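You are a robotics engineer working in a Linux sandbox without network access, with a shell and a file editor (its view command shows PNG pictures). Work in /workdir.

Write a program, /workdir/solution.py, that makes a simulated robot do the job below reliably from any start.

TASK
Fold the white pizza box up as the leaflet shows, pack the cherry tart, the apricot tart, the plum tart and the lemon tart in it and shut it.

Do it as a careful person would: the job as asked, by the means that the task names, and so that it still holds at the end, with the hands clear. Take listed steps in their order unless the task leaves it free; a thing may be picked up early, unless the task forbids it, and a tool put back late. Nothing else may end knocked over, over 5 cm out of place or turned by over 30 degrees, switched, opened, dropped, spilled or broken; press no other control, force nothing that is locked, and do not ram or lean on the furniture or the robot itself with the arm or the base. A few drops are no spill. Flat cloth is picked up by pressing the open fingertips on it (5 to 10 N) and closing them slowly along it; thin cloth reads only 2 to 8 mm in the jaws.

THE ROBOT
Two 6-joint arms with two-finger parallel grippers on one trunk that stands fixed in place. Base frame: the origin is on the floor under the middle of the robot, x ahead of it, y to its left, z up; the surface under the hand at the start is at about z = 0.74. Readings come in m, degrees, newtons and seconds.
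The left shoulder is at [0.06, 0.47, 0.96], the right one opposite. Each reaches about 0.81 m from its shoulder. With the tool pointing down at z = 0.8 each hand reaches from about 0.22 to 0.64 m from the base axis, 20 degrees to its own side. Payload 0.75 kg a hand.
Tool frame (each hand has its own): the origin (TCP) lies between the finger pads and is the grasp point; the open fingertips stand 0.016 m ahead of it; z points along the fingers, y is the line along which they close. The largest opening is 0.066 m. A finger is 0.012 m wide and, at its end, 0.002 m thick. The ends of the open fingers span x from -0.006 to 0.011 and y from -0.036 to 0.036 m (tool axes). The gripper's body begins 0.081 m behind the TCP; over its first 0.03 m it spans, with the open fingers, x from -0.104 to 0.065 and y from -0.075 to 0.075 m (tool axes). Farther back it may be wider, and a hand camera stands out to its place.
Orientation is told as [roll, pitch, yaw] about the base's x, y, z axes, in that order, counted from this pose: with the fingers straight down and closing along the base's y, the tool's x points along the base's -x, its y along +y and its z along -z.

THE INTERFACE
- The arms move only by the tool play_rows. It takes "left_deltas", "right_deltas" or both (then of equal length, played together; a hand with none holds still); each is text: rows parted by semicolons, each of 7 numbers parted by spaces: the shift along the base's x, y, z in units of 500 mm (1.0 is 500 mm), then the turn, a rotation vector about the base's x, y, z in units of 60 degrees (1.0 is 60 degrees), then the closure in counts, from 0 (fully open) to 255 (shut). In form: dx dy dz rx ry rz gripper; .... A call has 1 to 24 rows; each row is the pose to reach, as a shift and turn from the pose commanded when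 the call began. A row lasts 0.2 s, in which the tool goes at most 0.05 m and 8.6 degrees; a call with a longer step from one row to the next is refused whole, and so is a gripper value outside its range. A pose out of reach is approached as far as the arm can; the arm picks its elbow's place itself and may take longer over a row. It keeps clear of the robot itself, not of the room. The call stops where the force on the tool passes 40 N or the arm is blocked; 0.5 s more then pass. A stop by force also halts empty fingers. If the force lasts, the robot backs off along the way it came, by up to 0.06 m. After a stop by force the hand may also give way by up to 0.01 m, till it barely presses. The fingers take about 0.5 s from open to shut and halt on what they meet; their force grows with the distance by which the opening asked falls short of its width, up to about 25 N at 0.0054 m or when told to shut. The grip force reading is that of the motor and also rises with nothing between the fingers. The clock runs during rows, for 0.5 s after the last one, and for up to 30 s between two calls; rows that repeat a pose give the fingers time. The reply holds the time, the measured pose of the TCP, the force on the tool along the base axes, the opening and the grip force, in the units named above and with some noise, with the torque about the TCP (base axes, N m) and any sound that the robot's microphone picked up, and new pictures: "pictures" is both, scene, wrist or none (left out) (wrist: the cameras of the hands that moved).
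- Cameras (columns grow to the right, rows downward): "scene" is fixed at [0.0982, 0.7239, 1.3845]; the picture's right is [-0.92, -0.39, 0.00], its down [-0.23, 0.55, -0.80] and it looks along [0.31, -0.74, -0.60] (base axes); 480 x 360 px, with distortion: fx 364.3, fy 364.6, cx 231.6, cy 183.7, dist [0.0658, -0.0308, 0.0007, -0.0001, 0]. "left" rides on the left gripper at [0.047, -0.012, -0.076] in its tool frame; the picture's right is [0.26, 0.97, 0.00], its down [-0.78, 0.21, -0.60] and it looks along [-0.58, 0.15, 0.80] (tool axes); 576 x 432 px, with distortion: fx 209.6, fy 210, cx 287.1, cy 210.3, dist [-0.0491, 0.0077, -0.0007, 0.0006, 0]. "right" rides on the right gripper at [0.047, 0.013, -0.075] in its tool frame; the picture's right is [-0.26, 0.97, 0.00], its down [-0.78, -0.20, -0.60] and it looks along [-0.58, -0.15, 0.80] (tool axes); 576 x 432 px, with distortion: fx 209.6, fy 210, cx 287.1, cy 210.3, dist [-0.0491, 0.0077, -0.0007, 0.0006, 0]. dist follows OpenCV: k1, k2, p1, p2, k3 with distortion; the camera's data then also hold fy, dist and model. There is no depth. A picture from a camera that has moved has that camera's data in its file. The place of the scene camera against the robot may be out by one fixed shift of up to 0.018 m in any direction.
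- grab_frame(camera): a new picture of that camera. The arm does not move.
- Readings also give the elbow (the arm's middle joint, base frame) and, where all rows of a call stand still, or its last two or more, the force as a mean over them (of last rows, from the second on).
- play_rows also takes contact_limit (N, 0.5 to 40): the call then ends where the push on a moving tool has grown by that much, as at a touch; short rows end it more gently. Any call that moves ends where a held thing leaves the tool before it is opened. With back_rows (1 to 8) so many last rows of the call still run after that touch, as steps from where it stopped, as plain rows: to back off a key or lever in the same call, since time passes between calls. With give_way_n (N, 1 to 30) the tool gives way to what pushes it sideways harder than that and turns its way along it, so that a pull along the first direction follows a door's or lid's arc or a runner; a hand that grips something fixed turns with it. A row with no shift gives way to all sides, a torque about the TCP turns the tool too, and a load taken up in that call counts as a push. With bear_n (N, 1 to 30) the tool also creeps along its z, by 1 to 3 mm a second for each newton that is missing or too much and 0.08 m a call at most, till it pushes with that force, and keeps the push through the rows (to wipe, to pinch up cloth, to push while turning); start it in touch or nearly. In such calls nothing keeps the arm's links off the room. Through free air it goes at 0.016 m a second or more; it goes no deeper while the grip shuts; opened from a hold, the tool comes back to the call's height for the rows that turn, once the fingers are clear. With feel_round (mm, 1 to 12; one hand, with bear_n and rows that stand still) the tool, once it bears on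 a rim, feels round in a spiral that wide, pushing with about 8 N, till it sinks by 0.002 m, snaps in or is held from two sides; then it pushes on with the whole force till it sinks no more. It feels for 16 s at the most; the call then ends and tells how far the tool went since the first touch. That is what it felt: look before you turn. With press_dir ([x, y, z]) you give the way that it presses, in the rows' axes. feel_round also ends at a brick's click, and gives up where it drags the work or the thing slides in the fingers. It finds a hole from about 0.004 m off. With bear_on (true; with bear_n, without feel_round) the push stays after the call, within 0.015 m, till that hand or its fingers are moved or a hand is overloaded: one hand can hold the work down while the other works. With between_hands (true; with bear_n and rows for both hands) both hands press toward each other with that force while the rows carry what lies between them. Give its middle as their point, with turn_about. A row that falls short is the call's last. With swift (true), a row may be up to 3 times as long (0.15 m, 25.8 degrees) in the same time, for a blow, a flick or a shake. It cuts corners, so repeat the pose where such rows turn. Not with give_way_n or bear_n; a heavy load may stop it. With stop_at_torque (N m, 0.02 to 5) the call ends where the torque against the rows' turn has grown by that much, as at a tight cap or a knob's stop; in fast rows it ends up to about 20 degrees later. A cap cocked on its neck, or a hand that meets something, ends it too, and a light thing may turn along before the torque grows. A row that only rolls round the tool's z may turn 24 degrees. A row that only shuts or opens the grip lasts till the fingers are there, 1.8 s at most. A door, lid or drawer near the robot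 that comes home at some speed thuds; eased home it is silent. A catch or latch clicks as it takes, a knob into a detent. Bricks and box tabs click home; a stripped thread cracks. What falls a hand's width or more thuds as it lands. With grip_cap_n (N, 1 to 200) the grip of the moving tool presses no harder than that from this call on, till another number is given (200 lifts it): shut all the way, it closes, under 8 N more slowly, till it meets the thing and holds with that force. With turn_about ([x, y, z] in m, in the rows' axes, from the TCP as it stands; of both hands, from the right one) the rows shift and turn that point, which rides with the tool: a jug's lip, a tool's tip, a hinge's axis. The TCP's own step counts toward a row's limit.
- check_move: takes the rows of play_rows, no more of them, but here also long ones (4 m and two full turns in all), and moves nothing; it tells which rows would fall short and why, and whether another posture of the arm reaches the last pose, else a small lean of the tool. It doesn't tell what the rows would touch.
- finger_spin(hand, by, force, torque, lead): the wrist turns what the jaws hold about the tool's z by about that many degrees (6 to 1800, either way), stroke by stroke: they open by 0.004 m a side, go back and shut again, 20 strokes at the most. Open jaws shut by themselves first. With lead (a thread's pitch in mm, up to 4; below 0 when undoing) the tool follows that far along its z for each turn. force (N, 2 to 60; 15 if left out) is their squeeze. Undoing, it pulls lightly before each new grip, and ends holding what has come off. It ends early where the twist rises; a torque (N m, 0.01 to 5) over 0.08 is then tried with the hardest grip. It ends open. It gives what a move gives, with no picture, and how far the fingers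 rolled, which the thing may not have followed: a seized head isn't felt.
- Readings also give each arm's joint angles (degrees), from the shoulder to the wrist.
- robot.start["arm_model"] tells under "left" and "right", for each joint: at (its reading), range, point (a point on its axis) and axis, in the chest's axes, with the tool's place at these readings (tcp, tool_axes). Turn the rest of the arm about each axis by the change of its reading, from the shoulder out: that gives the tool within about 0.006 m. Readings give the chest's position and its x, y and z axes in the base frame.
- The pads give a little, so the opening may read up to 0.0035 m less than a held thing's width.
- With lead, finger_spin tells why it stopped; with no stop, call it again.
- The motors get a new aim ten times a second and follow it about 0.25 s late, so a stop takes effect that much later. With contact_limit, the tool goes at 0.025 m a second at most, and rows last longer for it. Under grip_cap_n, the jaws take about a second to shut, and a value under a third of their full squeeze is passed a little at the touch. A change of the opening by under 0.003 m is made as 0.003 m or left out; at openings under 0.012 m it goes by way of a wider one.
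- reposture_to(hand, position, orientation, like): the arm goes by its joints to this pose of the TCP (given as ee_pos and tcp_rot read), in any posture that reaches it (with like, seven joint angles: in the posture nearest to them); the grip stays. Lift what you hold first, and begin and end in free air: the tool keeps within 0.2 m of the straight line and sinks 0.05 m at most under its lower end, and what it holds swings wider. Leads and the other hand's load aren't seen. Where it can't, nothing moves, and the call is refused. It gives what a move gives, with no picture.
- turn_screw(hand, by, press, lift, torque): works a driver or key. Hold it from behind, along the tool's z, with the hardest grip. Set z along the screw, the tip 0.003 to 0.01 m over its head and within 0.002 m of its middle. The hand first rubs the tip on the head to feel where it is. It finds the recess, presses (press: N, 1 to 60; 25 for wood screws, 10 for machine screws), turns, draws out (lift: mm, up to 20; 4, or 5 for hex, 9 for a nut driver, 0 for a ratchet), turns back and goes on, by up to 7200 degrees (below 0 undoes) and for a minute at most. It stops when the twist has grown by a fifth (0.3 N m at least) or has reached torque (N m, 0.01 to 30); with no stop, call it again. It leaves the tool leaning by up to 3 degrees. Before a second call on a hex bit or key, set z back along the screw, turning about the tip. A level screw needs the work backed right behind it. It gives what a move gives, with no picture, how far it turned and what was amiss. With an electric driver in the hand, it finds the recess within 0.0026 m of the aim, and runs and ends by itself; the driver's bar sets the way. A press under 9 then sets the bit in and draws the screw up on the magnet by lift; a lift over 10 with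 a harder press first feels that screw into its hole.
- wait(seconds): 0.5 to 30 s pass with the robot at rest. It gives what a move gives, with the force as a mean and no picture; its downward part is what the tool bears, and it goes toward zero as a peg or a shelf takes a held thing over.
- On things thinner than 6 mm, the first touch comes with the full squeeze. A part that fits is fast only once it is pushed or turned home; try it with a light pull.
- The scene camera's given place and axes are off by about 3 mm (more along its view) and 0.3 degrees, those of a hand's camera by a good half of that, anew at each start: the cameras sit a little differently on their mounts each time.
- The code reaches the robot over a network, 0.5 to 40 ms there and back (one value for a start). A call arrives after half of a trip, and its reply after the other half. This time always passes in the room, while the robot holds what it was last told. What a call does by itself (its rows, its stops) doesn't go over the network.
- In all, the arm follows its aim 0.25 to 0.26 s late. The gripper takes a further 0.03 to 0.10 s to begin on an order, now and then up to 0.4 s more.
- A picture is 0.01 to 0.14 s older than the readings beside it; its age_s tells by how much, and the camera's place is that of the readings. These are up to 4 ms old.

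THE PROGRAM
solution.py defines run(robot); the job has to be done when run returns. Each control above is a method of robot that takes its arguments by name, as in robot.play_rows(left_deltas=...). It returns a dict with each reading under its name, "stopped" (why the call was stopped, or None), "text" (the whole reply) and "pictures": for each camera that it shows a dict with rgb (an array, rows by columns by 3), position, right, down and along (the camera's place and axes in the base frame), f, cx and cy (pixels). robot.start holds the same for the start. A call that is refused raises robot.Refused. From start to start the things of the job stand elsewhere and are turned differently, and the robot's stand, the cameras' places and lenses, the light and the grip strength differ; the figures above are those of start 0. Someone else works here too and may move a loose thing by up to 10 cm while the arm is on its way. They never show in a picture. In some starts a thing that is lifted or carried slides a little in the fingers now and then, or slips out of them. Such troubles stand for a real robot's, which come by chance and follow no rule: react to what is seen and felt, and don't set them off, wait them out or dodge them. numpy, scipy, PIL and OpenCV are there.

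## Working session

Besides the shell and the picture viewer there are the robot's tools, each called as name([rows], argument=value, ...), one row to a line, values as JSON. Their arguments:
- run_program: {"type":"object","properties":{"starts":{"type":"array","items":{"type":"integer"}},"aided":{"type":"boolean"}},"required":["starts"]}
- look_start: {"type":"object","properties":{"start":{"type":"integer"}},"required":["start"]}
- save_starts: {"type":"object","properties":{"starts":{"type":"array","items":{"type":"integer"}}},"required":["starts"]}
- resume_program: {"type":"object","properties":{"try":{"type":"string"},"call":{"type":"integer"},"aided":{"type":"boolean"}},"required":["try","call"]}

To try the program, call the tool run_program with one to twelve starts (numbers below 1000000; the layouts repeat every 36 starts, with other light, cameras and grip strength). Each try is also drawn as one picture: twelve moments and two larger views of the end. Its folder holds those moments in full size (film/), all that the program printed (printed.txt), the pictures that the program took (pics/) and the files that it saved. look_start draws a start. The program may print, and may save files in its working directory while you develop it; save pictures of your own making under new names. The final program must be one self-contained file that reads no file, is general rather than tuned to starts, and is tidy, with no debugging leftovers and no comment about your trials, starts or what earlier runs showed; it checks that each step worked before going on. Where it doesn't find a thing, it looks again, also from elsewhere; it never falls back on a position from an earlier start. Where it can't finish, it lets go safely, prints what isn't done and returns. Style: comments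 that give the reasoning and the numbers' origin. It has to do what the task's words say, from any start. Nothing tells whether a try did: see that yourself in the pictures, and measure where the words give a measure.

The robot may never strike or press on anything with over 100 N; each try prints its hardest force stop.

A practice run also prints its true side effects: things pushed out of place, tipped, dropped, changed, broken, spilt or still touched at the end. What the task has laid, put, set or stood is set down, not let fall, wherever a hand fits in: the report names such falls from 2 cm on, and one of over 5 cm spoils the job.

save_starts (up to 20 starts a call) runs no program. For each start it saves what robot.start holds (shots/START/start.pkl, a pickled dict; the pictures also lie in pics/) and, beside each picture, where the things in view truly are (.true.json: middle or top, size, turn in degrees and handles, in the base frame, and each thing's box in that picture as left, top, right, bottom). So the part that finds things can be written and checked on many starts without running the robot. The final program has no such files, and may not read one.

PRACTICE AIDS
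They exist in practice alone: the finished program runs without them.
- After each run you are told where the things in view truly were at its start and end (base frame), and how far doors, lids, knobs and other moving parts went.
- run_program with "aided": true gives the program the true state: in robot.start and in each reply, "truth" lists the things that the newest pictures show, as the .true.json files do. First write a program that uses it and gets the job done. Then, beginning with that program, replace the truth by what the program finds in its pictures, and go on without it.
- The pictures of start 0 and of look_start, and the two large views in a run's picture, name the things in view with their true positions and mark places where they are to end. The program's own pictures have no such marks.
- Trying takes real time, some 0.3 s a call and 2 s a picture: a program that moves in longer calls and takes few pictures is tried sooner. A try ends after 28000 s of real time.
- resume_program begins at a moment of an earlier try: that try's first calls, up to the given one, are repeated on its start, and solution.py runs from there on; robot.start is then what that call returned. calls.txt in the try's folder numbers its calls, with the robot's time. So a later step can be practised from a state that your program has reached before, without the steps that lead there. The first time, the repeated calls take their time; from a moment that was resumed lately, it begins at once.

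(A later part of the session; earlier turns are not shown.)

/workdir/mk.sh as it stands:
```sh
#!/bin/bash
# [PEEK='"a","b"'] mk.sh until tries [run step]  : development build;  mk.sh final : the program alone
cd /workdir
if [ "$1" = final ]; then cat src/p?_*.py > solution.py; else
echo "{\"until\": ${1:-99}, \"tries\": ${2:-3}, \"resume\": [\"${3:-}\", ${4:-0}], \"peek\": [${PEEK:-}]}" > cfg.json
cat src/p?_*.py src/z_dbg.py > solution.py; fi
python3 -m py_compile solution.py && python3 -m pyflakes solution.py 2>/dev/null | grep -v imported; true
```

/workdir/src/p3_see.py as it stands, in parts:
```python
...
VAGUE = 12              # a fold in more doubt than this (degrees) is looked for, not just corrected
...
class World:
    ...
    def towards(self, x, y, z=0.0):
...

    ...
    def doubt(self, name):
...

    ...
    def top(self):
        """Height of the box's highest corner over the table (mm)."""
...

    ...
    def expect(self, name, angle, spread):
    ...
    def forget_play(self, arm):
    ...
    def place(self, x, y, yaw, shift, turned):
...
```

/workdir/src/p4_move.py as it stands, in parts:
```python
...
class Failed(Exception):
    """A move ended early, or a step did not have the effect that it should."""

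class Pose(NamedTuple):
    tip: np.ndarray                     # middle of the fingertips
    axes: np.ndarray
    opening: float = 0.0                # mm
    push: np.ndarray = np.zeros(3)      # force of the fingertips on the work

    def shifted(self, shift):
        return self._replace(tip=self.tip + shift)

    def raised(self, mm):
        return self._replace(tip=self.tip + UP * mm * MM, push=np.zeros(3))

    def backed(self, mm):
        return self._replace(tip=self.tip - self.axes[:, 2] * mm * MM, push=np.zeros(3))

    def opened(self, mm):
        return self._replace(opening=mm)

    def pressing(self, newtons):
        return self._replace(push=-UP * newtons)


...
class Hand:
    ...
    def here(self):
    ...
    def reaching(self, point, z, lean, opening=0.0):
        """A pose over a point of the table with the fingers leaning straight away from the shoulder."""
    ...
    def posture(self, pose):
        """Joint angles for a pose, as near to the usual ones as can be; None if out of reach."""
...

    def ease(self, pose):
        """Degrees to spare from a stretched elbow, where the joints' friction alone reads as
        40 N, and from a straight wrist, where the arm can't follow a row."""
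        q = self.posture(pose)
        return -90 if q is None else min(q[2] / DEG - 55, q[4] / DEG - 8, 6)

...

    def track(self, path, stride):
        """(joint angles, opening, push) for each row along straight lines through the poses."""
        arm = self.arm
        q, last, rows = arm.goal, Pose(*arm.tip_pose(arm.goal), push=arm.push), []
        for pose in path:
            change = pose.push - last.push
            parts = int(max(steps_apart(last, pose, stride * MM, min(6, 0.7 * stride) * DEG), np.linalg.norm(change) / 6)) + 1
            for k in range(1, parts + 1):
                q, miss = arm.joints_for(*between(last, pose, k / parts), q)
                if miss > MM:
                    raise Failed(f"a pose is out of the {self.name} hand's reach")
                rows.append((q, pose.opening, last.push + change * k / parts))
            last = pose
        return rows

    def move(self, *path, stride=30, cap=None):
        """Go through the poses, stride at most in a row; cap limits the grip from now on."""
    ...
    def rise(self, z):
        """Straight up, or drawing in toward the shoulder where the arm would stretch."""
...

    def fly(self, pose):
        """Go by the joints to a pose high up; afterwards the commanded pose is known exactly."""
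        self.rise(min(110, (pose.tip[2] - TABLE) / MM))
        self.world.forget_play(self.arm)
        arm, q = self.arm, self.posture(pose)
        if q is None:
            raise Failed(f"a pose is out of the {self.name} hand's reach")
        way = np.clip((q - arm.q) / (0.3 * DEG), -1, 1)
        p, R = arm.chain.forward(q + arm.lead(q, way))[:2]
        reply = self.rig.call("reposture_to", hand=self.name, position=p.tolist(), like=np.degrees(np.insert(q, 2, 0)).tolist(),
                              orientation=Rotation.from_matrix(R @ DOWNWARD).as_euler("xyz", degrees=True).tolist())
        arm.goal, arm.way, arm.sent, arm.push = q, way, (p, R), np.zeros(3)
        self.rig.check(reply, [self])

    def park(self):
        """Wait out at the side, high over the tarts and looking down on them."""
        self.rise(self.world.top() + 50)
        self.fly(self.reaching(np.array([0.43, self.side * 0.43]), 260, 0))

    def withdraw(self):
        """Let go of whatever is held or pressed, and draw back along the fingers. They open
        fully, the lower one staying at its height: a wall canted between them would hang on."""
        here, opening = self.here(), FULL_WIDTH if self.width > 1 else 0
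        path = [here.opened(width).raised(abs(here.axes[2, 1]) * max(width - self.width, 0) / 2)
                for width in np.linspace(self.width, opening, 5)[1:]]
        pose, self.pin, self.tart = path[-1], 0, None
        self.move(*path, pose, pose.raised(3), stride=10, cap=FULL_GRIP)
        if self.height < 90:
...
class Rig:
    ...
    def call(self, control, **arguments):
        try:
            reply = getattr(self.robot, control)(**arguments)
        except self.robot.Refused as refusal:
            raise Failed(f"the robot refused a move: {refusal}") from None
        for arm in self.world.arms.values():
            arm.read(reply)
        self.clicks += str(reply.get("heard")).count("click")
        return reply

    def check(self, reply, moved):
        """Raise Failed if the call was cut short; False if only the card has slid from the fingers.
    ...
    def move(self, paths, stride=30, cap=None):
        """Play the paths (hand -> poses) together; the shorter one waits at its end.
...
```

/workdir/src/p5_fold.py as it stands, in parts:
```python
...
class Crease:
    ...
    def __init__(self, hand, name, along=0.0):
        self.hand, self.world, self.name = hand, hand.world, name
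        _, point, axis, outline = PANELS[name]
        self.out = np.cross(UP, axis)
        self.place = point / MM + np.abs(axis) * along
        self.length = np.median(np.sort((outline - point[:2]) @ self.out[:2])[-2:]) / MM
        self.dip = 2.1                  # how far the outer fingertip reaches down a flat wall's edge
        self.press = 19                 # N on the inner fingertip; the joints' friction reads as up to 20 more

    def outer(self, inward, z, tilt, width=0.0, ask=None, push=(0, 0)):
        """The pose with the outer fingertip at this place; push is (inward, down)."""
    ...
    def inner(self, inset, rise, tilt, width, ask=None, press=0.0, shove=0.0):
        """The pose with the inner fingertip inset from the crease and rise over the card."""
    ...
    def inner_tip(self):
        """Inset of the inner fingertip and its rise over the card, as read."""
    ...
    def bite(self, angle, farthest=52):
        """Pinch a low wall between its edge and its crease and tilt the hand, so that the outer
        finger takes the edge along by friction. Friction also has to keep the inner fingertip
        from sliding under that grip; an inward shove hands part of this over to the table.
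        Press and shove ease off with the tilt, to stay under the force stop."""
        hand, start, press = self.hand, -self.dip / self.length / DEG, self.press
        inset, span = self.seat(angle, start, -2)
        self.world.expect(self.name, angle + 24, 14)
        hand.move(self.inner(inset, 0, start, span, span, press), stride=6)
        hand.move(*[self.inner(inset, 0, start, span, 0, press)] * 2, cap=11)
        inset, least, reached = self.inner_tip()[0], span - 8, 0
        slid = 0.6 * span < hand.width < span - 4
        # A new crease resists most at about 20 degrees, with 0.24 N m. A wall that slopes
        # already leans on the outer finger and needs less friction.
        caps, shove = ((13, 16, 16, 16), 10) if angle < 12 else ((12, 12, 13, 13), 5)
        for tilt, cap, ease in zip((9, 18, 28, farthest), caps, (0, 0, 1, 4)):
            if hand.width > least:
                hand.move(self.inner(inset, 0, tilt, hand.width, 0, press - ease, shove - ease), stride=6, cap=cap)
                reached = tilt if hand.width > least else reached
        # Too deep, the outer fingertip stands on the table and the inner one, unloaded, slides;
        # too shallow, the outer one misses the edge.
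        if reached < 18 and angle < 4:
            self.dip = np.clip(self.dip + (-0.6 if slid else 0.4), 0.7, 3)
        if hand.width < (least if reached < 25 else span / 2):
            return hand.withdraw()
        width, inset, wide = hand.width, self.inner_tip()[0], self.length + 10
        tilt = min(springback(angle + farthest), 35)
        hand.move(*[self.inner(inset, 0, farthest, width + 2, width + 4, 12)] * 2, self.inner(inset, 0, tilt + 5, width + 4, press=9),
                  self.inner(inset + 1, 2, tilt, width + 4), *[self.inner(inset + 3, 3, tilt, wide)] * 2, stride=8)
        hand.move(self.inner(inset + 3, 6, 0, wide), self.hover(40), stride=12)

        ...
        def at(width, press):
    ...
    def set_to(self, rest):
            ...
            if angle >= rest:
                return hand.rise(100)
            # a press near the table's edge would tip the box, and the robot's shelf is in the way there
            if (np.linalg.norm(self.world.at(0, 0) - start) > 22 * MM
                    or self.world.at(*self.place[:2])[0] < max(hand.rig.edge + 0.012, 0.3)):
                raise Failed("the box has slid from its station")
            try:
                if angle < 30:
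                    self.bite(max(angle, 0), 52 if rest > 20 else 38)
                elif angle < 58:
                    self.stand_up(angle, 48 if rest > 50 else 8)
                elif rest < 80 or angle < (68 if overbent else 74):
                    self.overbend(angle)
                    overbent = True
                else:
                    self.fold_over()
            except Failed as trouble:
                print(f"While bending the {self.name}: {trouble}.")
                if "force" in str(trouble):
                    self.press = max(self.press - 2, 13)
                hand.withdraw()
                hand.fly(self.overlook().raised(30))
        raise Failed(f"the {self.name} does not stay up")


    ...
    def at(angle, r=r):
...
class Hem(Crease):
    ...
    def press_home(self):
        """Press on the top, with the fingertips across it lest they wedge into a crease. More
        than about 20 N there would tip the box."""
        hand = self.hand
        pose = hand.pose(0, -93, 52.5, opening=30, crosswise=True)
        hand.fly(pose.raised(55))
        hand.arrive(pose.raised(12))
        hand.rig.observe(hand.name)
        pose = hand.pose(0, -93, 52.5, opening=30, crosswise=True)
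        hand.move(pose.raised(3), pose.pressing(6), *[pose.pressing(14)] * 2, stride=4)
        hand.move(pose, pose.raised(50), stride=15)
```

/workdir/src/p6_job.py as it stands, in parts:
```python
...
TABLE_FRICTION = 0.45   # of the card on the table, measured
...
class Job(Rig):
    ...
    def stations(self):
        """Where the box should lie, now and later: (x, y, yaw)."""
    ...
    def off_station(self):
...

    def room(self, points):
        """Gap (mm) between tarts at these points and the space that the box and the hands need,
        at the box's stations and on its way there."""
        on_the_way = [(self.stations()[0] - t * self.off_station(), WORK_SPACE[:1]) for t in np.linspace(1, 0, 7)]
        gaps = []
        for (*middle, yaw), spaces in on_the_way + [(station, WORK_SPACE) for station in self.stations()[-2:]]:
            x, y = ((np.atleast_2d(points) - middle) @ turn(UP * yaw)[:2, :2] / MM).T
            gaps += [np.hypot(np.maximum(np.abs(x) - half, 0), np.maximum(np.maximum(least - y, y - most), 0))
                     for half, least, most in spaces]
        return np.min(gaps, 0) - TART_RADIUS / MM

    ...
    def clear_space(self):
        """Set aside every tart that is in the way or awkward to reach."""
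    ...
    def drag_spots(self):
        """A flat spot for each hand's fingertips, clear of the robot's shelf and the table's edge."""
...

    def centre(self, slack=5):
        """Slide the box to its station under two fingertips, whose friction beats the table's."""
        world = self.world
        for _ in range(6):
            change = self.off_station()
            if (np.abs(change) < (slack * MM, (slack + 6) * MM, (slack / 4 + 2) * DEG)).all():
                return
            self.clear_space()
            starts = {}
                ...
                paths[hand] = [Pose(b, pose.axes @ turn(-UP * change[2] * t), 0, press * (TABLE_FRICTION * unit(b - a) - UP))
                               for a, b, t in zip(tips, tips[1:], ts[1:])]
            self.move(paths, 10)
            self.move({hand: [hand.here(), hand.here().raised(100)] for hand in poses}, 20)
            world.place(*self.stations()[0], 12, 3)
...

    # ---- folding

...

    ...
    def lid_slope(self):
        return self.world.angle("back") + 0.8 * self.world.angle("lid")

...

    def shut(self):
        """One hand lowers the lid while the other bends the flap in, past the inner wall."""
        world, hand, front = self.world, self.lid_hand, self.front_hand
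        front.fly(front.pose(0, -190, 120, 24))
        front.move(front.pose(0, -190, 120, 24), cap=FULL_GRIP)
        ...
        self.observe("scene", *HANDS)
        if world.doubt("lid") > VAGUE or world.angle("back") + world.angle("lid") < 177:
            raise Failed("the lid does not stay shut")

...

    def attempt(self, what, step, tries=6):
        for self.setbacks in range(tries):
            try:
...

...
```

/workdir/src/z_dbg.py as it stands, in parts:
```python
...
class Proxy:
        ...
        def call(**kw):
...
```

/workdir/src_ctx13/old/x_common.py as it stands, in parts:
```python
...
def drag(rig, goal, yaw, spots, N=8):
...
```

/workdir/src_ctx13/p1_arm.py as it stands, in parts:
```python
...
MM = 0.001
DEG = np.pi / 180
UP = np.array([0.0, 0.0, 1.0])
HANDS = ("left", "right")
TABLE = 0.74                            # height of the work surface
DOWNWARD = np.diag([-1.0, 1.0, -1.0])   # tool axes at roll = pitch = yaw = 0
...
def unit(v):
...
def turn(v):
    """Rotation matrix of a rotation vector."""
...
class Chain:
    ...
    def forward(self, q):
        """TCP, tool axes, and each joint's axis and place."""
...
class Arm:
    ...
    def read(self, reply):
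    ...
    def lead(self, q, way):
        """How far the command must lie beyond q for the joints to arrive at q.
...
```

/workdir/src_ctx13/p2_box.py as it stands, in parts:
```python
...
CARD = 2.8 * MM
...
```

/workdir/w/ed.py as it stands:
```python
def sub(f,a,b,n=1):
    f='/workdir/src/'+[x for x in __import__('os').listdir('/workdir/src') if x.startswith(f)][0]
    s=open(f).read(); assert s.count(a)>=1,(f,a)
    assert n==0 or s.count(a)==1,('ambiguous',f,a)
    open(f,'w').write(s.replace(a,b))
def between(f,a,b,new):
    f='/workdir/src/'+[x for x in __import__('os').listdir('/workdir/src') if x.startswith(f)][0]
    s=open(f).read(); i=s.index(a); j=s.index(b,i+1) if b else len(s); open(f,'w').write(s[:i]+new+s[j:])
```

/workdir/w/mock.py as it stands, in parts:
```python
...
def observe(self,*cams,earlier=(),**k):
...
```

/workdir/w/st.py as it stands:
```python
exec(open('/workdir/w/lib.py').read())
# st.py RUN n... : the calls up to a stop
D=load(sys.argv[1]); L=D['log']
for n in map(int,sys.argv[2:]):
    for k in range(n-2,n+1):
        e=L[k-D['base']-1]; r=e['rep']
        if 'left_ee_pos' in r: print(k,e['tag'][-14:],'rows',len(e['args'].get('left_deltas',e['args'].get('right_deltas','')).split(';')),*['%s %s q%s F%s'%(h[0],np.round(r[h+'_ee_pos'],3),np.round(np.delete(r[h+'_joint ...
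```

```bash
cd /workdir && cat > w/e1.py <<'EOF'
exec(open('w/ed.py').read())
between('p5','        inset, least, reached = self.inner_tip()','        width, inset, wide = hand.width','''        inset, reached = self.inner_tip()[0], 0
        slid = 0.6 * span < hand.width < span - 4
        # A new crease resists most at about 20 degrees, with 0.24 N m. A wall that slopes
        # already needs less friction, and may rise between the jaws and let them close.
        caps, shove, least = ((13, 16, 16, 16), self.shove, span - 8) if angle < 12 else ((12, 12, 13, 13), 4, 8)
        for tilt, cap, ease in zip((9, 18, 28, farthest), caps, (0, 0, 1, 4)):
            if hand.width > least:
                hand.move(self.inner(inset, 0, tilt, hand.width, 0, press - ease, shove - ease), stride=6, cap=cap)
                reached = tilt if hand.width > least else reached
        if reached < 25:
            self.shove = min(self.shove + 3, 11)
        # Too deep, the outer fingertip stands on the table and the inner one, unloaded, slides;
        # too shallow, the outer one misses the edge.
        if reached < 18 and angle < 4:
            self.dip = np.clip(self.dip + (-0.6 if slid else 0.4), 0.7, 3)
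        if hand.width < (least if reached < 25 else min(least, span / 2)):
            return hand.withdraw()
''')
sub('p5','''reads as up to 20 more
''','''reads as up to 20 more
        self.shove = 4 if name == "inner" else 8    # N, see bite; less where the arm would read it as too much
''')
sub('p5','self.press = max(self.press - 2, 13)','self.press, self.shove = max(self.press - 1.5, 13), max(self.shove - 3, 0)')
sub('p5','self.bite(max(angle, 0), 52 if rest > 20 else 38)','self.bite(max(angle, 0), 52 if rest > 20 else 41)')
# fly
between('p4','    def fly(','    def park(','''    def fly(self, pose):
        """Go by the joints to a pose high up; afterwards the commanded pose is known exactly.
        The robot finds no way while the hands are close, so then they draw apart first."""
        self.rise(min(110, (pose.tip[2] - TABLE) / MM))
        for _ in range(2):
            try:
                return self.reposture(pose)
            except Refusal:
                for hand in self.rig.hands.values():
                    if not hand.pin:
                        hand.rise(self.world.top() + 40)
                        hand.move(hand.here().raised(15).shifted(np.array([0, hand.side * 0.05, 0])))
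        self.reposture(pose)

    def reposture(self, pose):
        self.world.forget_play(self.arm)
        arm, q = self.arm, self.posture(pose)
        if q is None:
            raise Failed(f"a pose is out of the {self.name} hand's reach")
        way = np.clip((q - arm.q) / (0.3 * DEG), -1, 1)
        p, R = arm.chain.forward(q + arm.lead(q, way))[:2]
        reply = self.rig.call("reposture_to", hand=self.name, position=p.tolist(), like=np.degrees(np.insert(q, 2, 0)).tolist(),
                              orientation=Rotation.from_matrix(R @ DOWNWARD).as_euler("xyz", degrees=True).tolist())
        arm.goal, arm.way, arm.sent, arm.push = q, way, (p, R), np.zeros(3)
        self.rig.check(reply, [self])

''')
sub('p4','''class Pose(NamedTuple):''','''class Refusal(Failed):
    """The robot would not begin a move."""


class Pose(NamedTuple):''')
sub('p4','raise Failed(f"the robot refused a move','raise Refusal(f"the robot refused a move')
sub('p5','''        hand.move(pose, pose.raised(50), stride=15)''','''        hand.move(pose, pose.raised(50), stride=15)
        hand.move(pose.raised(65).shifted(self.world.towards(0, -0.09)))''')
between('p4','    def ease(','    def track(','''    def ease(self, pose, wrist=8):
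        """Degrees to spare from a stretched elbow, where the joints' friction alone reads as
        40 N, and from a straight wrist, where the arm can't follow a row."""
        q = self.posture(pose)
        return -90 if q is None else min(q[2] / DEG - 55, q[4] / DEG - wrist, 6)

    def best_lean(self, *spots, wrist=8):
        """The lean nearest to 15 degrees that is easy at all these (point, height)."""
        return max((15, 20, 10, 26, 4, 32, 38, 45), key=lambda lean: min(self.ease(self.reaching(*spot, lean), wrist) for spot in spots))

''')
between('p6','    def centre(','    # ---- folding','''    def drag(self, press):
        """Slide the box to its station under two fingertips, whose friction beats the table's."""
        world, change, starts = self.world, self.off_station(), {}
        for hand, spot in self.drag_spots().items():
            end = self.stations()[0][:2] + turn(UP * change[2])[:2, :2] @ (world.at(*spot) - world.at(0, 0))[:2]
            starts[hand] = spot, hand.best_lean((world.at(*spot), 3), (end, 3), wrist=24)
            hand.fly(hand.reaching(world.at(*spot), 110, starts[hand][1]))
        self.move({hand: [hand.reaching(world.at(*spot), 60, lean)] for hand, (spot, lean) in starts.items()})
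        self.observe(*HANDS)
        poses = {hand: hand.reaching(world.at(*spot), CARD / MM, lean) for hand, (spot, lean) in starts.items()}
        self.move({hand: [pose.raised(12)] for hand, pose in poses.items()}, 20)
        self.move({hand: [pose.pressing(press)] for hand, pose in poses.items()}, 5)
        # Slowly, since card slips less so. The fingertips turn with the box, as they would
        # otherwise hold it from turning.
        middle, change, paths = world.at(0, 0), self.off_station(), {}
        ts = np.linspace(0, 1, 4 + int(self.way_to_go() / 2.5))
        for hand in poses:
            pose = hand.here()
            tips = [middle + t * np.r_[change[:2], 0] + turn(UP * change[2] * t) @ (pose.tip - middle) for t in ts]
            paths[hand] = [Pose(b, pose.axes @ turn(-UP * change[2] * t), 0, press * (TABLE_FRICTION * unit(b - a) - UP))
                           for a, b, t in zip(tips, tips[1:], ts[1:])]
        self.move(paths, 10)
        self.move({hand: [hand.here(), hand.here().raised(100)] for hand in poses}, 20)
        world.place(*self.stations()[0], 12, 3)
        self.observe("scene", *HANDS)

    def centre(self, slack=5):
        """Bring the box within slack (mm) of its station, or twice that if it is slow to follow.
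        A firm press trips the force stop now and then, so it is kept for smooth fingertips."""
        press = max(9 - self.setbacks, 6)
        for allowed in np.linspace(slack, 2 * slack, 8):
            if (np.abs(self.off_station()) < (allowed * MM, (allowed + 6) * MM, (allowed / 4 + 2) * DEG)).all():
                return
            self.clear_space()
            way = self.way_to_go()
            self.drag(press)
            if self.way_to_go() > way / 2:
                press = min(press + 4, 16)
        raise Failed("the box does not slide to its station")

''')
sub('p6','''    def room(self, points):''','''    def way_to_go(self):
        """How far the box's ends are from where they should be (mm)."""
        change = self.off_station()
        return (np.linalg.norm(change[:2]) + 0.2 * abs(change[2])) / MM

    def room(self, points):''')
sub('p6','def attempt(self, what, step, tries=6)','def attempt(self, what, step, tries=8)')
EOF
python3 w/e1.py && ./mk.sh 99 8 && grep -n "centre" src/z_dbg.py w/drags.py | cut -c1-120; sed -n '/def shut/,/does not stay shut/p' src/p6_job.py | wc -l
```

```text
src/z_dbg.py:46:    if b: txt += ' err %.1f %.1f %.1f' % (*(W.x[PLACE][:2] - b['centre'][:2]) / MM, (W.x[YAW] / DEG - b[
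w/drags.py:5:    obs=[i for i,e in enumerate(L) if e['tag']=='centre/observe']
w/drags.py:14:                rel=turn(UP*(b1['yaw']-b0['yaw'])*DEG)@(p0-b0['centre']); went=(np.array(b1['centre'])+rel
33
```

```bash
cd /workdir && cat > w/e1.py <<'EOF'
exec(open('w/ed.py').read())
sub('p6','''        return self.world.angle("back") + 0.8 * self.world.angle("lid")''','''        return min(self.world.angle("back") + 0.8 * self.world.angle("lid"), 90)''')
between('p6','    def shut(self):','        front.fly(front.pose(0, -190','''    def lid_is_shut(self):
        return self.world.doubt("lid") < VAGUE and self.world.angle("back") + self.world.angle("lid") > 177

    def shut(self):
        if self.lid_is_shut():
            return
        try:
            self.tuck_lid_in()
        except Failed:
            # let go half way, the lid springs open, by how much is not known
            for name, angle, spread in (("back", 58, 18), ("lid", 50, 24), ("flap", 62, 14)):
                self.world.expect(name, angle, spread)
            raise

    def tuck_lid_in(self):
        """One hand lowers the lid while the other bends the flap in, past the inner wall."""
        world, hand, front = self.world, self.lid_hand, self.front_hand
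''')
sub('p6','''        if world.doubt("lid") > VAGUE or world.angle("back") + world.angle("lid") < 177:
''','''        if not self.lid_is_shut():
''')
EOF
python3 w/e1.py && sed -i "s/centre\/observe/drag\/observe/" w/drags.py && ./mk.sh 99 8 && cat > w/sum.sh <<'EOF'
#!/bin/bash
# sum.sh RUN : troubles and ends of all tries of a run
cd /workdir; for d in runs/$1*; do echo "## $d"; grep -E "While|DONE|GAVE|Error|STOPPED|REFUSED" $d/out.txt | grep -v "left the tool\|While.*force on the tool" | sed "s/stopped in row//; s/the force on the tool passed its limit at/F/; s/(the readings.*//; s/'side-'.*//" | cut -c1-140 | uniq -c | head -${2:-12}; done
EOF
chmod +x w/sum.sh
```

```text
(no output)
```

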